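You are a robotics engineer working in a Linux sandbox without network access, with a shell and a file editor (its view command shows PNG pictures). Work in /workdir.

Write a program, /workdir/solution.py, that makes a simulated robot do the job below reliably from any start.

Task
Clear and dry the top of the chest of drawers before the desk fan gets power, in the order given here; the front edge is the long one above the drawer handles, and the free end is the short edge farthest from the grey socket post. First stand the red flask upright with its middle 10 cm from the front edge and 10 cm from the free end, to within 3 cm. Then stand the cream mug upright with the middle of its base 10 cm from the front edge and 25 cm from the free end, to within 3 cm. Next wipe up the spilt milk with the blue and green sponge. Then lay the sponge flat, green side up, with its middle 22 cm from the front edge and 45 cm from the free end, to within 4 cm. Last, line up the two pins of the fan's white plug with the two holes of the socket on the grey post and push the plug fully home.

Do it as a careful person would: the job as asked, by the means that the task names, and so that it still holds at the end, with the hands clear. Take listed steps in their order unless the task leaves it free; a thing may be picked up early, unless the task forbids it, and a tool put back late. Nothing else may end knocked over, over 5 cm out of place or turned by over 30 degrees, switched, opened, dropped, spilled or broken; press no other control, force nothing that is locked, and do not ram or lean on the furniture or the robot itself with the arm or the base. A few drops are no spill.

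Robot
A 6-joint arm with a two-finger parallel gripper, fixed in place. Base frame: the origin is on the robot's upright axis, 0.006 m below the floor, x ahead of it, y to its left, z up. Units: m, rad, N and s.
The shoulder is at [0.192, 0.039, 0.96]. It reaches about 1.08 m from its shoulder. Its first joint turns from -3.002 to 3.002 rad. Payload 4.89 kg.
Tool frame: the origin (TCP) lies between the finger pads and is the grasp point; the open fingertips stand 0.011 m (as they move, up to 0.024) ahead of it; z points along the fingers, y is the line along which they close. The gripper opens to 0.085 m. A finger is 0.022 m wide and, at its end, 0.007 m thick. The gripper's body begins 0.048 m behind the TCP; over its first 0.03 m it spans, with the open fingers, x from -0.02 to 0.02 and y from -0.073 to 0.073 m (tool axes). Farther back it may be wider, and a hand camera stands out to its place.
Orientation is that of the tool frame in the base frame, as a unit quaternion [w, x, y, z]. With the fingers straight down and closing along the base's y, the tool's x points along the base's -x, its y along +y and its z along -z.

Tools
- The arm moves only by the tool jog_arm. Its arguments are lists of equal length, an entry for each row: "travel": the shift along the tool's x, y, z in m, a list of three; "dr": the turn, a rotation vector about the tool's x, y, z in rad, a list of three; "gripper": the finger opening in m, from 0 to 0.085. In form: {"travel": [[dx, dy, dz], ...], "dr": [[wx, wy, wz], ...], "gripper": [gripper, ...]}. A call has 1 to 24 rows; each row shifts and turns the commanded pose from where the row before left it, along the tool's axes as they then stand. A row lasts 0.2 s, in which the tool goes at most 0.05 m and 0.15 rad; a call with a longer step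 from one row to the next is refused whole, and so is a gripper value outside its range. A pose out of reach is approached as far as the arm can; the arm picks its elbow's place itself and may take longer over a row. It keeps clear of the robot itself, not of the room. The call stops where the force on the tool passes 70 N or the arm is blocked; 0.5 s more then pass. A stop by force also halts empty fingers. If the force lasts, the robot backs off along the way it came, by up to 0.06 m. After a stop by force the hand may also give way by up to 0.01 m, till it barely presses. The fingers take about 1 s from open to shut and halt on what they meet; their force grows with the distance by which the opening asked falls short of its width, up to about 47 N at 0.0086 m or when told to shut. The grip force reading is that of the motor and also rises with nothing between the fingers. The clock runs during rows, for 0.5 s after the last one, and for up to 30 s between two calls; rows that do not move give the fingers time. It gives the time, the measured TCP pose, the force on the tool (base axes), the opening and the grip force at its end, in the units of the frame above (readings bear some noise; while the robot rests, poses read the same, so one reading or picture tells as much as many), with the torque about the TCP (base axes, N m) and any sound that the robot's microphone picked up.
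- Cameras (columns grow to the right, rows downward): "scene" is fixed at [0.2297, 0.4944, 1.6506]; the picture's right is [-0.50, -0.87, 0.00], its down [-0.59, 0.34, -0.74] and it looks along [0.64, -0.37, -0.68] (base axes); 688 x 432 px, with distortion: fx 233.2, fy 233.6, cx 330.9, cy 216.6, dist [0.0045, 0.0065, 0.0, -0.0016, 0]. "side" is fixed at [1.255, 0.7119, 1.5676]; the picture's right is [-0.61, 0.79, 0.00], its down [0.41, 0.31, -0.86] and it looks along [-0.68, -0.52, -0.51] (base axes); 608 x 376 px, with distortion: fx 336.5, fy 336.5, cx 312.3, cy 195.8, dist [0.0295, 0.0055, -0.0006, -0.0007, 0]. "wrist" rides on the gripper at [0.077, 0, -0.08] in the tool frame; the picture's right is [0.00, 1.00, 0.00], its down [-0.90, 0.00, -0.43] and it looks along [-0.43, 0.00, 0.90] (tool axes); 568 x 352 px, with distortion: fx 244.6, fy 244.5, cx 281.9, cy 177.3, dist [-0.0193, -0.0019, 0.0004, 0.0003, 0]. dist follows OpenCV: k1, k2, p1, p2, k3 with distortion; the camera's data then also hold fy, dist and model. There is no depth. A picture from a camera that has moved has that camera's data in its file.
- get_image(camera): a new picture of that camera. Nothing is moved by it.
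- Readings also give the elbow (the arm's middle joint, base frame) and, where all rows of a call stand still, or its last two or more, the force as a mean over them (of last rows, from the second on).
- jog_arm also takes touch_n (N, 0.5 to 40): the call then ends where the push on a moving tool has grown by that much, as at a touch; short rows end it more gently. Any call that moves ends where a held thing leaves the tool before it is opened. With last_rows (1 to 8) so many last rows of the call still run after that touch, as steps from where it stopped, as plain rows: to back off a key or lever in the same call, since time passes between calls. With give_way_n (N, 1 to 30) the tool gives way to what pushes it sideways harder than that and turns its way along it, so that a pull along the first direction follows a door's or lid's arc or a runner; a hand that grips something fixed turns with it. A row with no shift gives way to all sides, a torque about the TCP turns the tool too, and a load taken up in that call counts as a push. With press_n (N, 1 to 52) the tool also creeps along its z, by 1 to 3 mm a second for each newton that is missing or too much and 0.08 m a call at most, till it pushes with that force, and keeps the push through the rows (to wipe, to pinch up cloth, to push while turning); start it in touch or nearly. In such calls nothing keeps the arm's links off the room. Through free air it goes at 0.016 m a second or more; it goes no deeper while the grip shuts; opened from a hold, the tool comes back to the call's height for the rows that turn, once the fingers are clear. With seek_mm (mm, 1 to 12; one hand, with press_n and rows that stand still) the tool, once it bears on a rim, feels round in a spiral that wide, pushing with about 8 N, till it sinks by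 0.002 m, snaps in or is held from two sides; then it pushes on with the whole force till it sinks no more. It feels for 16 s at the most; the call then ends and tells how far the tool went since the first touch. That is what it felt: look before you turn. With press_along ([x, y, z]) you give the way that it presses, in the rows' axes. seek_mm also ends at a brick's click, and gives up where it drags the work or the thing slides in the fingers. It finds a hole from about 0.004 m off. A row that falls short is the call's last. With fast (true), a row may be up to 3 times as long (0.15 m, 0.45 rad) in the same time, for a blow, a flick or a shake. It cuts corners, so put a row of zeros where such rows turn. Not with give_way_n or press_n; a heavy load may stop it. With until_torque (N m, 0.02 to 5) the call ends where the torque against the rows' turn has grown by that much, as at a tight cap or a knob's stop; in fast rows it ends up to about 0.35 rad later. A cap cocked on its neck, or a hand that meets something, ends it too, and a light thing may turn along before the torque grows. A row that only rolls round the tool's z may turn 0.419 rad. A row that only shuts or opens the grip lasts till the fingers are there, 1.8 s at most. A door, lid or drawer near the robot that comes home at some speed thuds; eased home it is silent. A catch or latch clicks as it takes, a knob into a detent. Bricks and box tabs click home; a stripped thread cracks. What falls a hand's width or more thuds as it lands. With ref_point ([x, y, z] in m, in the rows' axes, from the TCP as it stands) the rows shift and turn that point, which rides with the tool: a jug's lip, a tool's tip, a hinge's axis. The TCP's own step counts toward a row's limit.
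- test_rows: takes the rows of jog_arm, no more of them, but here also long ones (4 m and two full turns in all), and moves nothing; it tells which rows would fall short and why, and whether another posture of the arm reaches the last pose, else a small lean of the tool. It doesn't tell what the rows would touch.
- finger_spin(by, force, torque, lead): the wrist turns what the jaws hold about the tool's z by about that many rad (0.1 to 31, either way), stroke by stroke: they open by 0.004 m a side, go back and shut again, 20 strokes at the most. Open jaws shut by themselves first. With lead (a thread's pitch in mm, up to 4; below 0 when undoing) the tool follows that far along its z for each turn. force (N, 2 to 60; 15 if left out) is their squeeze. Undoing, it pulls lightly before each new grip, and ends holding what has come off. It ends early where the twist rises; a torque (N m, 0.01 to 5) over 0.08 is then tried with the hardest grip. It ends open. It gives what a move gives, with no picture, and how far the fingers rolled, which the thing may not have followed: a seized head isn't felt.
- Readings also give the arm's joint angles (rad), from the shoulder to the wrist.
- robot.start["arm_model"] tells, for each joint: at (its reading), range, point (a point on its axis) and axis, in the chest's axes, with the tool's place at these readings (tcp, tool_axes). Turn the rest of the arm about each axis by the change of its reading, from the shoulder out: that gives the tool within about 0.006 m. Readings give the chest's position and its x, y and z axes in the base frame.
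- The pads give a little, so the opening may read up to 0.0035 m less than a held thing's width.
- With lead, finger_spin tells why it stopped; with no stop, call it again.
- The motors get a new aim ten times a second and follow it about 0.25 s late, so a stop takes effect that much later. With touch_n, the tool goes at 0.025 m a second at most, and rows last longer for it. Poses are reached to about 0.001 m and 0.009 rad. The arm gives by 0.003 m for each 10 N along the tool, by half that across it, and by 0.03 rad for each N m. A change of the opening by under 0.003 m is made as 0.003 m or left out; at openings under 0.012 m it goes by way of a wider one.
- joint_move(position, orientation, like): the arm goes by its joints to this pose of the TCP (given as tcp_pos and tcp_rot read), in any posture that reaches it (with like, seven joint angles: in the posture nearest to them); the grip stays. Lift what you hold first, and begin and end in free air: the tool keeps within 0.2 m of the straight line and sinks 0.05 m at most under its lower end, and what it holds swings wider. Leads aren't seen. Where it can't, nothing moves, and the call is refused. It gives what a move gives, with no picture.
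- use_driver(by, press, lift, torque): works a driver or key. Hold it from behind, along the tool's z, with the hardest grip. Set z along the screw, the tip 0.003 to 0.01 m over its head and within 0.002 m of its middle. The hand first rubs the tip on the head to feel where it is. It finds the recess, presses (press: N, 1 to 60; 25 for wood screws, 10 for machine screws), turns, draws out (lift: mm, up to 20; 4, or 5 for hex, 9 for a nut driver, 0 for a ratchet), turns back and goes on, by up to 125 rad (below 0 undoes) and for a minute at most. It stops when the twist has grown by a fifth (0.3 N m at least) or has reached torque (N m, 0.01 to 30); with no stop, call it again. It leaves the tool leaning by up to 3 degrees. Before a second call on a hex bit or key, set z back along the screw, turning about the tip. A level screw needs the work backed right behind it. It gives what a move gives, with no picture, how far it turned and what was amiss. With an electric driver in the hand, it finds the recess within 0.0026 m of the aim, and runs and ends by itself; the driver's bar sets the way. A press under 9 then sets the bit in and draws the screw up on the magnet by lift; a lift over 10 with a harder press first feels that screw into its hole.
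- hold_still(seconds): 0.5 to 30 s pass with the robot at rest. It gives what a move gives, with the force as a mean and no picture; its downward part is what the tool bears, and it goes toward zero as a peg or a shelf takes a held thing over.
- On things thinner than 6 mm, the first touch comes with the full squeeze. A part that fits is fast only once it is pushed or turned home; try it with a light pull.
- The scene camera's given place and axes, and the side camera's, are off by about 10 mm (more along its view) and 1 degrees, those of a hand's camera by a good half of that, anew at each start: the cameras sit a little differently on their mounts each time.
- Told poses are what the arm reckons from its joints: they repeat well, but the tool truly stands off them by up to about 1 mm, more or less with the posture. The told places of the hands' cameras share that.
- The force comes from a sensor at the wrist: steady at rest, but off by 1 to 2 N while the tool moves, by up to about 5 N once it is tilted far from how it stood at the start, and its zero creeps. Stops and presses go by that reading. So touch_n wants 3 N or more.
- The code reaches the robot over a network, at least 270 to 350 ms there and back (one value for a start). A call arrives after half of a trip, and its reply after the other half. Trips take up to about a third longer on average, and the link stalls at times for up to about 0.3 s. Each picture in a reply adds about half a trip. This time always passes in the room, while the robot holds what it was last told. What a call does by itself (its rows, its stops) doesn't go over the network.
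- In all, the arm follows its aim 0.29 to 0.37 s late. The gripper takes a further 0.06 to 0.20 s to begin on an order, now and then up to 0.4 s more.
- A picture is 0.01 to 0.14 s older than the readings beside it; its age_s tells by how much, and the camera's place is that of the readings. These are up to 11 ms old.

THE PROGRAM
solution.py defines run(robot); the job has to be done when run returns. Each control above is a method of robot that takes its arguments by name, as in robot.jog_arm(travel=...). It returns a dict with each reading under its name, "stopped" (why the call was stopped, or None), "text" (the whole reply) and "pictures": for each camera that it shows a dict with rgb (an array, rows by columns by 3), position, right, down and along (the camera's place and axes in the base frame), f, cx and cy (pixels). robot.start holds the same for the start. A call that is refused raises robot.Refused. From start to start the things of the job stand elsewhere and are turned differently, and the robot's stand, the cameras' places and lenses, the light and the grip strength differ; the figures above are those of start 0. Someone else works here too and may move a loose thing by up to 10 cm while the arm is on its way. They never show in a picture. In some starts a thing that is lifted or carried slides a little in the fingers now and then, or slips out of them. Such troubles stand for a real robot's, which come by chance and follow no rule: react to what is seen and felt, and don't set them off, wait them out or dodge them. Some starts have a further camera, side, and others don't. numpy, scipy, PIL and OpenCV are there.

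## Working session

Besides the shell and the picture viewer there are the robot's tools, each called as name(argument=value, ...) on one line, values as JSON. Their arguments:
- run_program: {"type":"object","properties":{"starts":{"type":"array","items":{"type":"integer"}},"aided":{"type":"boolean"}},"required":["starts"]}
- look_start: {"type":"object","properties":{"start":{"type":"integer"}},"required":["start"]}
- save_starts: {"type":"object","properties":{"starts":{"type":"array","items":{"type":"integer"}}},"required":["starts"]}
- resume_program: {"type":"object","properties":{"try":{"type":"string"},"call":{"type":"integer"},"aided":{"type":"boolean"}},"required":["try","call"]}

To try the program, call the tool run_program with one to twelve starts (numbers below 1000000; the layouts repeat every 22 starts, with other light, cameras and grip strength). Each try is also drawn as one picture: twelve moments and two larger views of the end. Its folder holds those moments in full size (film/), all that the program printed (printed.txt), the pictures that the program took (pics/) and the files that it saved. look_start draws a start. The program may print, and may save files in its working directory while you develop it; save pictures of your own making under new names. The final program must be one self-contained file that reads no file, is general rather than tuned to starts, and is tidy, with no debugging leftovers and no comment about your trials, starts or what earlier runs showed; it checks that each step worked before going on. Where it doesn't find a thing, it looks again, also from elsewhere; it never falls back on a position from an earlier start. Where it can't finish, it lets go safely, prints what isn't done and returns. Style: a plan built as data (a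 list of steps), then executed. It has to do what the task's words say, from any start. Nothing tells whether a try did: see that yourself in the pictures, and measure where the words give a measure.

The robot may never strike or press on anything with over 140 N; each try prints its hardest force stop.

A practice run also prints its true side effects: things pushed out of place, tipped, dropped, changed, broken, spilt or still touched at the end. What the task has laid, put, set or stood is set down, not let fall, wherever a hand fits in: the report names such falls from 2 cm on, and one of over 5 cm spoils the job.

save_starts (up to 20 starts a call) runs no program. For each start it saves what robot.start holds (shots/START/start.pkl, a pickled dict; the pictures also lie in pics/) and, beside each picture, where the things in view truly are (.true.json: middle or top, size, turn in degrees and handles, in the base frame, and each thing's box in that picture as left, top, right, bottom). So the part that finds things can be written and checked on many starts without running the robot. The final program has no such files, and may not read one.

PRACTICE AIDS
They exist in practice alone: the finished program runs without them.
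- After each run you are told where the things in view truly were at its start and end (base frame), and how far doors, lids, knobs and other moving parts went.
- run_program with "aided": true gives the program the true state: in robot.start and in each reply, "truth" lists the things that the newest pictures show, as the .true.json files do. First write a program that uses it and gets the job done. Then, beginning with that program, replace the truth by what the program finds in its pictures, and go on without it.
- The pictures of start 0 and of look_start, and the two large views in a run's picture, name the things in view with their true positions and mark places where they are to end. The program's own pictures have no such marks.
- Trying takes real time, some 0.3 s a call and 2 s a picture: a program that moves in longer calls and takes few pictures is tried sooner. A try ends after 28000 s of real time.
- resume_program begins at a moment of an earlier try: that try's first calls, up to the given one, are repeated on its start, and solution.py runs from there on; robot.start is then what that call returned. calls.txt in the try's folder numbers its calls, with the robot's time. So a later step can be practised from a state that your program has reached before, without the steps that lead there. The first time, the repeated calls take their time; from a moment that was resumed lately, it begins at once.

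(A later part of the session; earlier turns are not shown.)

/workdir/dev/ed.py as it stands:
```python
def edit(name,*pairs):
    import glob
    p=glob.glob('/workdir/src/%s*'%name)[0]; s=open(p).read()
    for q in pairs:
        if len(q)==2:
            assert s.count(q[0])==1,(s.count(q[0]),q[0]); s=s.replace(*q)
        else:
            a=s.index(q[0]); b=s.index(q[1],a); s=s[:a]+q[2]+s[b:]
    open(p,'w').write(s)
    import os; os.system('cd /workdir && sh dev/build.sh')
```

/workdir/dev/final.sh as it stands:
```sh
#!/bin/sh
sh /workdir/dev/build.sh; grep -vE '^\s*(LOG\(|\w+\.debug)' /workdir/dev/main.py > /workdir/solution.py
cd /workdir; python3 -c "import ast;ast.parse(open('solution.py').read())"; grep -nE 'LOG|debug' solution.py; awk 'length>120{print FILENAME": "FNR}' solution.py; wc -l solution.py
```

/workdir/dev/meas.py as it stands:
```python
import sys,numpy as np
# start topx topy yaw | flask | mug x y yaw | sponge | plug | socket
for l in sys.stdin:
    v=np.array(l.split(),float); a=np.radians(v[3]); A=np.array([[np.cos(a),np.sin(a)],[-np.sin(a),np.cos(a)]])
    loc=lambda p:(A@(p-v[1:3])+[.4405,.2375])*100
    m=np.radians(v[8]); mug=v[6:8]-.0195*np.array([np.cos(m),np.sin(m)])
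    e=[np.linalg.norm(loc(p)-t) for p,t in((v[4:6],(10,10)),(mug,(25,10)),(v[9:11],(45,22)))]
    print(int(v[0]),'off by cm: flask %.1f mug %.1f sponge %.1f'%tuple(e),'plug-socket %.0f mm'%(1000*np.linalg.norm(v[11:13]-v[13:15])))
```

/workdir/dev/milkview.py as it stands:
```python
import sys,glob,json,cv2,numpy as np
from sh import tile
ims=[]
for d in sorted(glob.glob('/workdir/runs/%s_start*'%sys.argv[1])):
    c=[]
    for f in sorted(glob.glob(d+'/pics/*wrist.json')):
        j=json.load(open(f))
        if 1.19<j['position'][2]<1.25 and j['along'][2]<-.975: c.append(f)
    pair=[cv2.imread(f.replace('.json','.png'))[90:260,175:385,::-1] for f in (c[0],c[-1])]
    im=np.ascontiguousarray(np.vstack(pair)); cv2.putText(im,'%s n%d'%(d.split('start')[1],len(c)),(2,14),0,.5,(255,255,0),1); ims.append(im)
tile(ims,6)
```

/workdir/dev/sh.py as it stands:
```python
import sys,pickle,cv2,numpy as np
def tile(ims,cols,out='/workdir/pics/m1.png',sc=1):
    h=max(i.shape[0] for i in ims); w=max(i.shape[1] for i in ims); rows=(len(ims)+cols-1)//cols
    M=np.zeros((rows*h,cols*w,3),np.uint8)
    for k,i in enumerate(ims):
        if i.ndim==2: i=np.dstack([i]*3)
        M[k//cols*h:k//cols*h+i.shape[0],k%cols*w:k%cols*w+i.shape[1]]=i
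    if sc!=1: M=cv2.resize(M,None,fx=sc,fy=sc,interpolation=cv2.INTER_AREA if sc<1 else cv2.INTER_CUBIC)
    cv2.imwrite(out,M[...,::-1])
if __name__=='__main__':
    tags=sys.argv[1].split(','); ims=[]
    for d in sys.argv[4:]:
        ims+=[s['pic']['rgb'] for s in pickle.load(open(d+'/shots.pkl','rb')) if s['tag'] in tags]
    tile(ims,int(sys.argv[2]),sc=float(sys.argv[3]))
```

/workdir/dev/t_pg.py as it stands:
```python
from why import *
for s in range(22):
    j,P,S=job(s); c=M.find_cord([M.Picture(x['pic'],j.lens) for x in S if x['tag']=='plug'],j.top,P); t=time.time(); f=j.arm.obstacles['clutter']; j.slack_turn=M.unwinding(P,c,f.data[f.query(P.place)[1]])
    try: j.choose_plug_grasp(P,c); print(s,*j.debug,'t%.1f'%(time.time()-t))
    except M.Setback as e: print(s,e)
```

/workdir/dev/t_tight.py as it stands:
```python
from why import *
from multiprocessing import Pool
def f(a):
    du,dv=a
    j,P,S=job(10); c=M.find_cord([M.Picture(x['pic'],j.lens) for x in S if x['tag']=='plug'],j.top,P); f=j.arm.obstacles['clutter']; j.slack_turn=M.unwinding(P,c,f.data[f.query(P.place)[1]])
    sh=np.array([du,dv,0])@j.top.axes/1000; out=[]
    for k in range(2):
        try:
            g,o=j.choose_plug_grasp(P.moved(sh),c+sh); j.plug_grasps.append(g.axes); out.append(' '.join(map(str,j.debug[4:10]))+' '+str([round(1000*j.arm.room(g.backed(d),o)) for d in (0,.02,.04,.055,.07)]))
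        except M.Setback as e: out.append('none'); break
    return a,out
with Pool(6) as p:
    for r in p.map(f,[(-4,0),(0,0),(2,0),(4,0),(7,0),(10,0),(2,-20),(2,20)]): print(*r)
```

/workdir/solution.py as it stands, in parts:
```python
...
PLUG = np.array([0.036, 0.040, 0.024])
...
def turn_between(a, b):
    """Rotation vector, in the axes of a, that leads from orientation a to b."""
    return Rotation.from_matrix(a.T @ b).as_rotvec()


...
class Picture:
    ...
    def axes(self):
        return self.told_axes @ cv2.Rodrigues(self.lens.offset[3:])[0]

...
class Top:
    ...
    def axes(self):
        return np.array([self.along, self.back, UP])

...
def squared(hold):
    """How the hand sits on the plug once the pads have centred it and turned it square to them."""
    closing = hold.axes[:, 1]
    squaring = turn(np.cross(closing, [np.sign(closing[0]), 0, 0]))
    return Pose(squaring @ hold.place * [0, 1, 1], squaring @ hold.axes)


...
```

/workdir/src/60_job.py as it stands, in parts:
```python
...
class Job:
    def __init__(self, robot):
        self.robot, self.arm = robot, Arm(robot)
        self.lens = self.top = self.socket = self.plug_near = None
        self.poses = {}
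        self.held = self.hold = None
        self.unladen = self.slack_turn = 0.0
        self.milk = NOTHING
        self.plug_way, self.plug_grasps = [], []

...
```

```bash
cd /workdir/dev && python t_pg.py > /tmp/pg_old.txt 2>&1; sed -i 's/plug_grasps/failed_grasps/g' ../src/60_job.py t_tight.py && python - <<'E'
from ed import edit
edit('60',("""            cost += 2 * sum(np.linalg.norm(turn_between(grasp.axes, tried)) < 0.25 for tried in self.failed_grasps)
""","""            failures = sum(np.linalg.norm(turn_between(grasp.axes, failed)) < 0.25 for failed in self.failed_grasps)
            cost += failures * min(0.2 + 3 * cost, 2)
"""),
("""        square = arm.width < PLUG[0] + 0.0015
""","        return square and","""        LOG('square', np.degrees(np.arccos(abs(self.hold.axes[0, 1]))).round(), arm.width)
        if arm.width >= PLUG[0] + 0.0015:
            return False
        self.failed_grasps.pop()
        self.hold = squared(self.hold)
"""),("        return square and self.can_insert","        return self.can_insert"),
("        self.failed_grasps.append(grasp.axes)\n","        self.failed_grasps.append(grasp.axes)  # till the plug sits square between the pads\n"))
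E
python t_pg.py > /tmp/pg_new.txt 2>&1; diff <(sed 's/ t[0-9.]*$//' /tmp/pg_old.txt) <(sed 's/ t[0-9.]*$//' /tmp/pg_new.txt); cd ..; sh dev/final.sh; diff dev/solution_v2.py solution.py | grep '^>'; cp solution.py dev/solution_v3.py
```

```text
1512 solution.py
>         self.plug_way, self.failed_grasps = [], []
>             failures = sum(np.linalg.norm(turn_between(grasp.axes, failed)) < 0.25 for failed in self.failed_grasps)
>             cost += failures * min(0.2 + 3 * cost, 2)
>         self.failed_grasps.append(grasp.axes)  # till the plug sits square between the pads
>         if arm.width >= PLUG[0] + 0.0015:
>             return False
>         self.failed_grasps.pop()
>         self.hold = squared(self.hold)
>         return self.can_insert(arm.pose, self.hold)
```

run_program(starts=[3301,3306,3307,3310,3312,3313,3314,3315,3317,3319,3332,3339])

```text
start 3301: the program ran to its end; ended at 517 s after 228 calls; force stops 0; side effects: none; picture: runs/036_start3301/film.png
truly, at the start (base frame, m): vacuum flask middle [0.628, 0.11, 1.046], turned -61.0 degrees; chest top top [0.619, -0.129, 0.92], turned -95.0 degrees; mug middle [0.607, -0.178, 0.967], turned 175.0 degrees; sponge middle [0.629, -0.02, 0.936]; desk fan plug middle [0.423, -0.431, 0.94], turned -178.0 degrees; socket middle [0.419, -0.577, 1.05], turned 175.0 degrees; desk fan cord middle [0.459, -0.421, 0.943]
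truly, at the end (base frame, m): vacuum flask middle [0.507, 0.221, 1.046], turned -61.0 degrees; mug middle [0.48, 0.064, 0.967], turned -155.0 degrees; sponge middle [0.6, -0.137, 0.936]; desk fan plug middle [0.42, -0.563, 1.05], turned 175.0 degrees; socket middle [0.419, -0.577, 1.05], turned 175.0 degrees; desk fan cord middle [0.496, -0.484, 0.949]; desk fan middle [0.67, -0.399, 1.119], turned 105.0 degrees; desk fan vanes middle [0.71, -0.388, 1.185], turned to -0.0 degrees (shut 0.0, open 180.0); desk fan speed dial middle [0.738, -0.38, 0.967], turned to 0.0 degrees (shut 0.0, open 120.0)
truly, parts that move: spray bottle trigger turns from 0 (shut) to 20 (open) degrees: -0 at the start, -0 to -0 on the way, -0 at the end; desk fan vanes turns from 0 (shut) to 180 (open) degrees: -0 at the start, -0 to -0 on the way, -0 at the end; desk fan speed dial turns from 0 (shut) to 120 (open) degrees: 0 at the start, 0 to 0 on the way, 0 at the end; top chest drawer slides from 0 (shut) to 381 (open) mm: -0 at the start, -0 to -0 on the way, -0 at the end; second chest drawer slides from 0 (shut) to 381 (open) mm: 0 at the start, 0 to 0 on the way, 0 at the end
All done.

start 3306: the program ran to its end; ended at 496 s after 228 calls; force stops 0; side effects: none; picture: runs/036_start3306/film.png
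truly, at the start (base frame, m): vacuum flask middle [0.584, 0.124, 1.043], turned -12.0 degrees; chest top top [0.68, -0.026, 0.917], turned -93.0 degrees; mug middle [0.487, -0.195, 0.964], turned 177.0 degrees; sponge middle [0.707, 0.02, 0.933]; desk fan plug middle [0.462, -0.308, 0.938], turned -70.0 degrees; socket middle [0.492, -0.479, 1.047], turned 177.0 degrees; desk fan cord middle [0.508, -0.331, 0.952]
truly, at the end (base frame, m): vacuum flask middle [0.56, 0.32, 1.043], turned 17.0 degrees; chest top top [0.68, -0.026, 0.917], turned -93.0 degrees; mug middle [0.541, 0.164, 0.964], turned -154.0 degrees; sponge middle [0.662, -0.036, 0.933]; desk fan plug middle [0.493, -0.466, 1.047], turned 177.0 degrees; socket middle [0.492, -0.479, 1.047], turned 177.0 degrees; desk fan cord middle [0.568, -0.371, 0.976]; desk fan middle [0.739, -0.295, 1.116], turned 107.0 degrees; desk fan vanes middle [0.778, -0.283, 1.182], turned to -0.0 degrees (shut 0.0, open 180.0); desk fan speed dial middle [0.806, -0.275, 0.964], turned to 0.0 degrees (shut 0.0, open 120.0)
truly, parts that move: desk fan vanes turns from 0 (shut) to 180 (open) degrees: -0 at the start, -0 to -0 on the way, -0 at the end; spray bottle trigger turns from 0 (shut) to 20 (open) degrees: -0 at the start, -0 to -0 on the way, -0 at the end; desk fan speed dial turns from 0 (shut) to 120 (open) degrees: 0 at the start, 0 to 0 on the way, 0 at the end; top chest drawer slides from 0 (shut) to 381 (open) mm: -0 at the start, -0 to -0 on the way, -0 at the end; second chest drawer slides from 0 (shut) to 381 (open) mm: 0 at the start, 0 to 0 on the way, 0 at the end
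All done.

start 3307: the program ran to its end; ended at 436 s after 189 calls; force stops 0; side effects: none; picture: runs/036_start3307/film.png
truly, at the start (base frame, m): vacuum flask middle [0.657, 0.129, 1.055], turned -87.0 degrees; chest top top [0.71, -0.005, 0.928], turned -85.0 degrees; mug middle [0.57, -0.21, 0.976], turned -175.0 degrees; sponge middle [0.844, -0.006, 0.945]; desk fan plug middle [0.623, -0.395, 0.95], turned 174.0 degrees; socket middle [0.589, -0.48, 1.058], turned -175.0 degrees; flask cup middle [0.657, 0.129, 1.16], turned -87.0 degrees
truly, at the end (base frame, m): vacuum flask middle [0.544, 0.323, 1.055], turned -57.0 degrees; chest top top [0.71, -0.005, 0.928], turned -85.0 degrees; mug middle [0.542, 0.164, 0.976], turned -145.0 degrees; sponge middle [0.691, -0.017, 0.945]; desk fan plug middle [0.588, -0.466, 1.058], turned -175.0 degrees; socket middle [0.589, -0.48, 1.058], turned -175.0 degrees; desk fan cord middle [0.601, -0.341, 0.974]; desk fan middle [0.806, -0.262, 1.128], turned 115.0 degrees; desk fan vanes middle [0.844, -0.244, 1.193], turned to -0.0 degrees (shut 0.0, open 180.0); desk fan speed dial middle [0.87, -0.232, 0.976], turned to 0.0 degrees (shut 0.0, open 120.0)
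truly, parts that move: desk fan vanes turns from 0 (shut) to 180 (open) degrees: -0 at the start, -0 to -0 on the way, -0 at the end; spray bottle trigger turns from 0 (shut) to 20 (open) degrees: -0 at the start, -0 to -0 on the way, -0 at the end; desk fan speed dial turns from 0 (shut) to 120 (open) degrees: 0 at the start, 0 to 0 on the way, 0 at the end; top chest drawer slides from 0 (shut) to 381 (open) mm: -0 at the start, -0 to -0 on the way, -0 at the end; second chest drawer slides from 0 (shut) to 381 (open) mm: 0 at the start, 0 to 0 on the way, 0 at the end
All done.

start 3310: the program ran to its end; ended at 496 s after 219 calls; force stops 0; side effects: none; picture: runs/036_start3310/film.png
truly, at the start (base frame, m): vacuum flask middle [0.541, 0.157, 1.041], turned 122.0 degrees; chest top top [0.676, -0.049, 0.915], turned -92.0 degrees; mug middle [0.478, -0.216, 0.962], turned 178.0 degrees; sponge middle [0.681, 0.0, 0.931]; desk fan plug middle [0.512, -0.462, 0.936], turned 106.0 degrees; socket middle [0.501, -0.507, 1.045], turned 178.0 degrees; flask cup middle [0.541, 0.157, 1.147], turned 122.0 degrees; spray bottle trigger middle [0.785, 0.221, 1.14], turned to -0.0 degrees (shut 0.0, open 20.0); desk fan vanes middle [0.781, -0.303, 1.18], turned to -0.0 degrees (shut 0.0, open 180.0)
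truly, at the end (base frame, m): vacuum flask middle [0.549, 0.293, 1.041], turned 121.0 degrees; chest top top [0.676, -0.049, 0.915], turned -92.0 degrees; mug middle [0.527, 0.136, 0.962], turned -151.0 degrees; sponge middle [0.657, -0.058, 0.931]; desk fan plug middle [0.501, -0.494, 1.045], turned 179.0 degrees; socket middle [0.501, -0.507, 1.045], turned 178.0 degrees; desk fan cord middle [0.56, -0.404, 0.956]; desk fan vanes middle [0.781, -0.303, 1.18], turned to -0.0 degrees (shut 0.0, open 180.0); desk fan middle [0.742, -0.316, 1.114], turned 108.0 degrees
truly, parts that move: spray bottle trigger turns from 0 (shut) to 20 (open) degrees: -0 at the start, -0 to -0 on the way, -0 at the end; desk fan vanes turns from 0 (shut) to 180 (open) degrees: -0 at the start, -0 to -0 on the way, -0 at the end; desk fan speed dial turns from 0 (shut) to 120 (open) degrees: 0 at the start, 0 to 0 on the way, 0 at the end; top chest drawer slides from 0 (shut) to 381 (open) mm: -0 at the start, -0 to -0 on the way, -0 at the end; second chest drawer slides from 0 (shut) to 381 (open) mm: 0 at the start, 0 to 0 on the way, 0 at the end
All done.

start 3312: the program ran to its end; ended at 514 s after 227 calls; force stops 0; side effects: none; picture: runs/036_start3312/film.png
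truly, at the start (base frame, m): vacuum flask middle [0.576, 0.046, 1.039], turned -82.0 degrees; chest top top [0.639, -0.081, 0.913], turned -91.0 degrees; mug middle [0.612, -0.08, 0.96], turned 179.0 degrees; sponge middle [0.759, -0.009, 0.929]; desk fan plug middle [0.438, -0.312, 0.934], turned -157.0 degrees; socket middle [0.468, -0.54, 1.042], turned 179.0 degrees; flask cup middle [0.577, 0.046, 1.144], turned -82.0 degrees; spray bottle trigger middle [0.746, 0.19, 1.138], turned to -0.0 degrees (shut 0.0, open 20.0); spray bottle middle [0.752, 0.154, 1.047], turned -81.0 degrees
truly, at the end (base frame, m): vacuum flask middle [0.508, 0.262, 1.039], turned -52.0 degrees; chest top top [0.639, -0.081, 0.913], turned -91.0 degrees; mug middle [0.487, 0.104, 0.96], turned -151.0 degrees; sponge middle [0.62, -0.088, 0.929]; desk fan plug middle [0.468, -0.527, 1.042], turned 179.0 degrees; socket middle [0.468, -0.54, 1.042], turned 179.0 degrees; desk fan cord middle [0.551, -0.437, 0.965]; desk fan middle [0.707, -0.347, 1.112], turned 109.0 degrees; desk fan vanes middle [0.746, -0.333, 1.178], turned to -0.0 degrees (shut 0.0, open 180.0); desk fan speed dial middle [0.773, -0.324, 0.96], turned to 0.0 degrees (shut 0.0, open 120.0)
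truly, parts that move: spray bottle trigger turns from 0 (shut) to 20 (open) degrees: -0 at the start, -0 to -0 on the way, -0 at the end; desk fan vanes turns from 0 (shut) to 180 (open) degrees: -0 at the start, -0 to -0 on the way, -0 at the end; desk fan speed dial turns from 0 (shut) to 120 (open) degrees: 0 at the start, 0 to 0 on the way, 0 at the end; top chest drawer slides from 0 (shut) to 381 (open) mm: -0 at the start, -0 to -0 on the way, -0 at the end; second chest drawer slides from 0 (shut) to 381 (open) mm: 0 at the start, 0 to 0 on the way, 0 at the end
All done.

start 3313: the program ran to its end; ended at 528 s after 237 calls; force stops 0; side effects: none; picture: runs/036_start3313/film.png
truly, at the start (base frame, m): vacuum flask middle [0.658, -0.048, 1.046], turned 55.0 degrees; chest top top [0.697, -0.075, 0.92], turned -97.0 degrees; mug middle [0.517, -0.238, 0.967], turned 173.0 degrees; sponge middle [0.836, -0.044, 0.936]; desk fan plug middle [0.48, -0.318, 0.941], turned -135.0 degrees; socket middle [0.482, -0.516, 1.05], turned 173.0 degrees; flask cup middle [0.658, -0.048, 1.152], turned 55.0 degrees
truly, at the end (base frame, m): vacuum flask middle [0.602, 0.276, 1.046], turned 85.0 degrees; chest top top [0.697, -0.075, 0.92], turned -97.0 degrees; mug middle [0.568, 0.122, 0.967], turned -151.0 degrees; sponge middle [0.68, -0.083, 0.936]; desk fan plug middle [0.483, -0.503, 1.05], turned 173.0 degrees; socket middle [0.482, -0.516, 1.05], turned 173.0 degrees; desk fan cord middle [0.573, -0.422, 0.972]; desk fan middle [0.739, -0.347, 1.119], turned 103.0 degrees; desk fan vanes middle [0.779, -0.337, 1.185], turned to -0.0 degrees (shut 0.0, open 180.0); desk fan speed dial middle [0.807, -0.331, 0.967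], turned to 0.0 degrees (shut 0.0, open 120.0)
truly, parts that move: spray bottle trigger turns from 0 (shut) to 20 (open) degrees: -0 at the start, -0 to -0 on the way, -0 at the end; desk fan vanes turns from 0 (shut) to 180 (open) degrees: -0 at the start, -0 to -0 on the way, -0 at the end; desk fan speed dial turns from 0 (shut) to 120 (open) degrees: 0 at the start, 0 to 0 on the way, 0 at the end; top chest drawer slides from 0 (shut) to 381 (open) mm: -0 at the start, -0 to -0 on the way, -0 at the end; second chest drawer slides from 0 (shut) to 381 (open) mm: 0 at the start, 0 to 0 on the way, 0 at the end
Setback in trying to stand the mug at its spot: the mug has slipped in the fingers
All done.

start 3314: the program ran to its end; ended at 612 s after 271 calls; force stops 0; side effects: none; picture: runs/036_start3314/film.png
truly, at the start (base frame, m): vacuum flask middle [0.493, -0.025, 1.052], turned -116.0 degrees; chest top top [0.686, -0.087, 0.926], turned -90.0 degrees; mug middle [0.499, -0.275, 0.973], turned 180.0 degrees; sponge middle [0.667, 0.044, 0.942]; desk fan plug middle [0.501, -0.491, 0.947], turned 158.0 degrees; socket middle [0.523, -0.549, 1.056], turned 180.0 degrees; flask cup middle [0.493, -0.025, 1.158], turned -116.0 degrees
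truly, at the end (base frame, m): vacuum flask middle [0.549, 0.256, 1.052], turned -86.0 degrees; chest top top [0.686, -0.087, 0.926], turned -90.0 degrees; mug middle [0.535, 0.095, 0.973], turned -150.0 degrees; sponge middle [0.668, -0.097, 0.942]; desk fan plug middle [0.523, -0.535, 1.056], turned 180.0 degrees; socket middle [0.523, -0.549, 1.056], turned 180.0 degrees; desk fan cord middle [0.58, -0.437, 0.976]; desk fan middle [0.759, -0.352, 1.125], turned 110.0 degrees; desk fan vanes middle [0.798, -0.337, 1.191], turned to -0.0 degrees (shut 0.0, open 180.0); desk fan speed dial middle [0.825, -0.328, 0.973], turned to 0.0 degrees (shut 0.0, open 120.0)
truly, parts that move: desk fan vanes turns from 0 (shut) to 180 (open) degrees: -0 at the start, -0 to -0 on the way, -0 at the end; spray bottle trigger turns from 0 (shut) to 20 (open) degrees: -0 at the start, -0 to -0 on the way, -0 at the end; desk fan speed dial turns from 0 (shut) to 120 (open) degrees: 0 at the start, 0 to 0 on the way, 0 at the end; top chest drawer slides from 0 (shut) to 381 (open) mm: -0 at the start, -0 to -0 on the way, -0 at the end; second chest drawer slides from 0 (shut) to 381 (open) mm: 0 at the start, 0 to 0 on the way, 0 at the end
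Setback in trying to plug in the fan: stopped in row 7: the held thing left the tool; the commanded pose is now the measured one
Setback in trying to plug in the fan: the fingers did not close on the plug
All done.

start 3315: the program ran to its end; ended at 508 s after 221 calls; force stops 0; side effects: none; picture: runs/036_start3315/film.png
truly, at the start (base frame, m): vacuum flask middle [0.518, 0.111, 1.044], turned 121.0 degrees; chest top top [0.651, -0.068, 0.918], turned -94.0 degrees; mug middle [0.64, -0.086, 0.965], turned 176.0 degrees; sponge middle [0.767, 0.035, 0.934]; desk fan plug middle [0.446, -0.442, 0.939], turned 117.0 degrees; socket middle [0.46, -0.52, 1.048], turned 176.0 degrees; flask cup middle [0.518, 0.111, 1.15], turned 121.0 degrees
truly, at the end (base frame, m): vacuum flask middle [0.534, 0.279, 1.044], turned 152.0 degrees; chest top top [0.651, -0.068, 0.918], turned -94.0 degrees; mug middle [0.509, 0.12, 0.965], turned -153.0 degrees; sponge middle [0.631, -0.078, 0.934]; desk fan plug middle [0.461, -0.506, 1.048], turned 176.0 degrees; socket middle [0.46, -0.52, 1.048], turned 176.0 degrees; desk fan cord middle [0.527, -0.418, 0.961]; desk fan middle [0.707, -0.337, 1.117], turned 106.0 degrees; desk fan vanes middle [0.747, -0.325, 1.183], turned to -0.0 degrees (shut 0.0, open 180.0); desk fan speed dial middle [0.775, -0.317, 0.965], turned to 0.0 degrees (shut 0.0, open 120.0)
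truly, parts that move: desk fan vanes turns from 0 (shut) to 180 (open) degrees: -0 at the start, -0 to -0 on the way, -0 at the end; spray bottle trigger turns from 0 (shut) to 20 (open) degrees: -0 at the start, -0 to -0 on the way, -0 at the end; desk fan speed dial turns from 0 (shut) to 120 (open) degrees: 0 at the start, 0 to 0 on the way, 0 at the end; top chest drawer slides from 0 (shut) to 381 (open) mm: -0 at the start, -0 to -0 on the way, -0 at the end; second chest drawer slides from 0 (shut) to 381 (open) mm: 0 at the start, 0 to 0 on the way, 0 at the end
Setback in trying to stand the flask at its spot: the flask has slipped in the fingers
All done.

start 3317: the program ran to its end; ended at 457 s after 194 calls; force stops 0; side effects: none; picture: runs/036_start3317/film.png
truly, at the start (base frame, m): vacuum flask middle [0.483, -0.018, 1.05], turned 75.0 degrees; chest top top [0.643, -0.118, 0.923], turned -94.0 degrees; mug middle [0.455, -0.278, 0.971], turned 176.0 degrees; sponge middle [0.715, -0.028, 0.94]; desk fan plug middle [0.397, -0.442, 0.945], turned 39.0 degrees; socket middle [0.445, -0.567, 1.053], turned 176.0 degrees; flask cup middle [0.483, -0.018, 1.155], turned 75.0 degrees; spray bottle trigger middle [0.765, 0.146, 1.149], turned to -0.0 degrees (shut 0.0, open 20.0); spray bottle middle [0.769, 0.11, 1.058], turned -84.0 degrees
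truly, at the end (base frame, m): vacuum flask middle [0.531, 0.229, 1.05], turned 105.0 degrees; chest top top [0.643, -0.118, 0.923], turned -94.0 degrees; mug middle [0.502, 0.075, 0.971], turned -154.0 degrees; sponge middle [0.624, -0.128, 0.94]; desk fan plug middle [0.446, -0.553, 1.053], turned 176.0 degrees; socket middle [0.445, -0.567, 1.053], turned 176.0 degrees; desk fan cord middle [0.522, -0.48, 0.945]; desk fan vanes middle [0.735, -0.376, 1.188], turned to -0.0 degrees (shut 0.0, open 180.0); desk fan middle [0.695, -0.388, 1.123], turned 106.0 degrees; desk fan speed dial middle [0.763, -0.369, 0.971], turned to 0.0 degrees (shut 0.0, open 120.0)
truly, parts that move: spray bottle trigger turns from 0 (shut) to 20 (open) degrees: -0 at the start, -0 to -0 on the way, -0 at the end; desk fan vanes turns from 0 (shut) to 180 (open) degrees: -0 at the start, -0 to -0 on the way, -0 at the end; desk fan speed dial turns from 0 (shut) to 120 (open) degrees: 0 at the start, 0 to 0 on the way, 0 at the end; top chest drawer slides from 0 (shut) to 381 (open) mm: -0 at the start, -0 to -0 on the way, -0 at the end; second chest drawer slides from 0 (shut) to 381 (open) mm: 0 at the start, 0 to 0 on the way, 0 at the end
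All done.

start 3319: the program ran to its end; ended at 533 s after 224 calls; force stops 0; side effects: none; picture: runs/036_start3319/film.png
truly, at the start (base frame, m): vacuum flask middle [0.516, 0.079, 1.043], turned 56.0 degrees; chest top top [0.655, -0.149, 0.917], turned -97.0 degrees; mug middle [0.475, -0.312, 0.964], turned 173.0 degrees; sponge middle [0.783, -0.111, 0.933]; desk fan plug middle [0.469, -0.506, 0.938], turned -83.0 degrees; socket middle [0.44, -0.59, 1.047], turned 173.0 degrees
truly, at the end (base frame, m): vacuum flask middle [0.558, 0.205, 1.043], turned 86.0 degrees; chest top top [0.655, -0.149, 0.917], turned -97.0 degrees; mug middle [0.524, 0.049, 0.964], turned -157.0 degrees; sponge middle [0.636, -0.158, 0.933]; desk fan plug middle [0.442, -0.577, 1.047], turned 173.0 degrees; socket middle [0.44, -0.59, 1.047], turned 173.0 degrees; desk fan cord middle [0.53, -0.508, 0.947]; desk fan middle [0.697, -0.42, 1.116], turned 103.0 degrees; desk fan vanes middle [0.737, -0.411, 1.182], turned to -0.0 degrees (shut 0.0, open 180.0)
truly, parts that move: desk fan vanes turns from 0 (shut) to 180 (open) degrees: -0 at the start, -0 to -0 on the way, -0 at the end; spray bottle trigger turns from 0 (shut) to 20 (open) degrees: -0 at the start, -0 to -0 on the way, -0 at the end; desk fan speed dial turns from 0 (shut) to 120 (open) degrees: 0 at the start, 0 to 0 on the way, 0 at the end; top chest drawer slides from 0 (shut) to 381 (open) mm: -0 at the start, -0 to -0 on the way, -0 at the end; second chest drawer slides from 0 (shut) to 381 (open) mm: 0 at the start, 0 to 0 on the way, 0 at the end
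All done.

start 3332: the program ran to its end; ended at 514 s after 230 calls; force stops 0; side effects: none; picture: runs/036_start3332/film.png
truly, at the start (base frame, m): vacuum flask middle [0.541, 0.157, 1.049], turned 122.0 degrees; chest top top [0.676, -0.049, 0.923], turned -92.0 degrees; mug middle [0.478, -0.216, 0.97], turned 178.0 degrees; sponge middle [0.681, 0.0, 0.939]; desk fan plug middle [0.512, -0.462, 0.944], turned 106.0 degrees; socket middle [0.501, -0.507, 1.053], turned 178.0 degrees; flask cup middle [0.541, 0.157, 1.155], turned 122.0 degrees
truly, at the end (base frame, m): vacuum flask middle [0.548, 0.292, 1.049], turned 121.0 degrees; chest top top [0.676, -0.049, 0.923], turned -92.0 degrees; mug middle [0.527, 0.137, 0.97], turned -152.0 degrees; sponge middle [0.658, -0.057, 0.939]; desk fan plug middle [0.501, -0.494, 1.053], turned 178.0 degrees; socket middle [0.501, -0.507, 1.053], turned 178.0 degrees; desk fan cord middle [0.559, -0.404, 0.964]; desk fan middle [0.742, -0.316, 1.122], turned 108.0 degrees; desk fan vanes middle [0.781, -0.303, 1.188], turned to -0.0 degrees (shut 0.0, open 180.0)
truly, parts that move: desk fan vanes turns from 0 (shut) to 180 (open) degrees: -0 at the start, -0 to -0 on the way, -0 at the end; spray bottle trigger turns from 0 (shut) to 20 (open) degrees: -0 at the start, -0 to -0 on the way, -0 at the end; desk fan speed dial turns from 0 (shut) to 120 (open) degrees: 0 at the start, 0 to 0 on the way, 0 at the end; top chest drawer slides from 0 (shut) to 381 (open) mm: -0 at the start, -0 to -0 on the way, -0 at the end; second chest drawer slides from 0 (shut) to 381 (open) mm: 0 at the start, 0 to 0 on the way, 0 at the end
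All done.

start 3339: the program ran to its end; ended at 448 s after 192 calls; force stops 0; side effects: none; picture: runs/036_start3339/film.png
truly, at the start (base frame, m): vacuum flask middle [0.483, -0.018, 1.046], turned 75.0 degrees; chest top top [0.643, -0.118, 0.919], turned -94.0 degrees; mug middle [0.455, -0.278, 0.967], turned 176.0 degrees; sponge middle [0.715, -0.028, 0.936]; desk fan plug middle [0.397, -0.442, 0.941], turned 39.0 degrees; socket middle [0.445, -0.567, 1.049], turned 176.0 degrees; flask cup middle [0.483, -0.018, 1.151], turned 75.0 degrees
truly, at the end (base frame, m): vacuum flask middle [0.533, 0.233, 1.046], turned 105.0 degrees; chest top top [0.643, -0.118, 0.919], turned -94.0 degrees; mug middle [0.503, 0.076, 0.967], turned -155.0 degrees; sponge middle [0.625, -0.126, 0.936]; desk fan plug middle [0.446, -0.553, 1.049], turned 175.0 degrees; socket middle [0.445, -0.567, 1.049], turned 176.0 degrees; desk fan cord middle [0.522, -0.48, 0.941]; desk fan middle [0.695, -0.388, 1.119], turned 106.0 degrees; desk fan vanes middle [0.735, -0.376, 1.184], turned to -0.0 degrees (shut 0.0, open 180.0); desk fan speed dial middle [0.763, -0.369, 0.967], turned to 0.0 degrees (shut 0.0, open 120.0)
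truly, parts that move: spray bottle trigger turns from 0 (shut) to 20 (open) degrees: -0 at the start, -0 to -0 on the way, -0 at the end; desk fan vanes turns from 0 (shut) to 180 (open) degrees: -0 at the start, -0 to -0 on the way, -0 at the end; desk fan speed dial turns from 0 (shut) to 120 (open) degrees: 0 at the start, 0 to 0 on the way, 0 at the end; top chest drawer slides from 0 (shut) to 381 (open) mm: -0 at the start, -0 to -0 on the way, -0 at the end; second chest drawer slides from 0 (shut) to 381 (open) mm: 0 at the start, 0 to 0 on the way, 0 at the end
All done.
```

```bash
cd /workdir/dev && python meas.py <<E
3301 .619 -.129 -95 .507 .221 .48 .064 -155 .6 -.137 .42 -.563 .419 -.577
3306 .68 -.026 -93 .56 .32 .541 .164 -154 .662 -.036 .493 -.466 .492 -.479
3307 .71 -.005 -85 .544 .323 .542 .164 -145 .691 -.017 .588 -.466 .589 -.48
3310 .676 -.049 -92 .549 .293 .527 .136 -151 .657 -.058 .501 -.494 .501 -.507
3312 .639 -.081 -91 .508 .262 .487 .104 -151 .62 -.088 .468 -.527 .468 -.54
3313 .697 -.075 -97 .602 .276 .568 .122 -151 .68 -.083 .483 -.503 .482 -.516
3314 .686 -.087 -90 .549 .256 .535 .095 -150 .668 -.097 .523 -.535 .523 -.549
3315 .651 -.068 -94 .534 .279 .509 .12 -153 .631 -.078 .461 -.506 .46 -.52
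3317 .643 -.118 -94 .531 .229 .502 .075 -154 .624 -.128 .446 -.553 .445 -.567
3319 .655 -.149 -97 .558 .205 .524 .049 -157 .636 -.158 .442 -.577 .44 -.59
3332 .676 -.049 -92 .548 .292 .527 .137 -152 .658 -.057 .501 -.494 .501 -.507
3339 .643 -.118 -94 .533 .233 .503 .076 -155 .625 -.126 .446 -.553 .445 -.567
E
python milkview.py 036; python -c "
import cv2;i=cv2.imread('/workdir/pics/m1.png');cv2.imwrite('/workdir/pics/m3.png',cv2.resize(i,None,fx=.7,fy=.7,interpolation=cv2.INTER_AREA))"; cmp ../solution.py solution_v3.py && echo same; grep -ciE "LOG\(|debug|open\(|pickle|truth" ../solution.py
```

```text
3301 off by cm: flask 0.5 mug 0.1 sponge 0.1 plug-socket 14 mm
3306 off by cm: flask 0.1 mug 0.6 sponge 0.1 plug-socket 13 mm
3307 off by cm: flask 0.1 mug 0.3 sponge 0.3 plug-socket 14 mm
3310 off by cm: flask 0.3 mug 0.1 sponge 0.1 plug-socket 13 mm
3312 off by cm: flask 0.1 mug 0.2 sponge 0.3 plug-socket 13 mm
3313 off by cm: flask 0.4 mug 0.1 sponge 0.2 plug-socket 13 mm
3314 off by cm: flask 0.3 mug 0.4 sponge 0.1 plug-socket 14 mm
3315 off by cm: flask 0.4 mug 0.3 sponge 0.3 plug-socket 14 mm
3317 off by cm: flask 0.3 mug 0.2 sponge 0.2 plug-socket 14 mm
3319 off by cm: flask 0.2 mug 0.0 sponge 0.2 plug-socket 13 mm
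3332 off by cm: flask 0.5 mug 0.1 sponge 0.1 plug-socket 13 mm
3339 off by cm: flask 0.4 mug 0.3 sponge 0.0 plug-socket 14 mm
same
0
```

View /workdir/pics/m3.png

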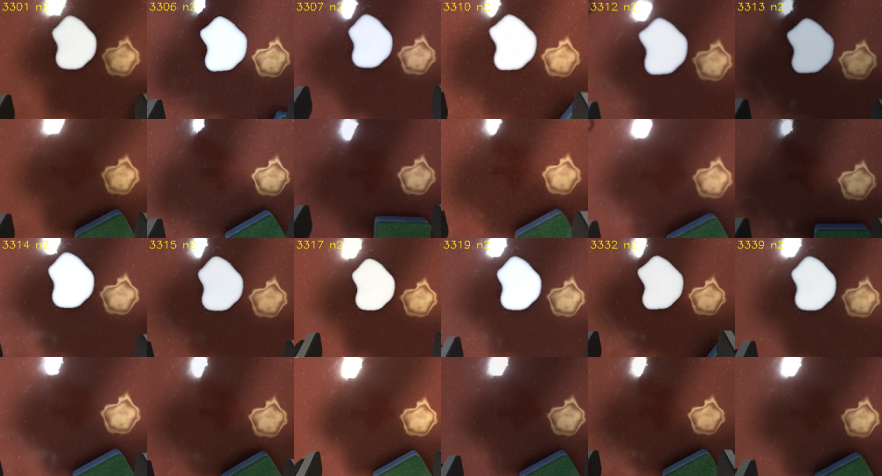

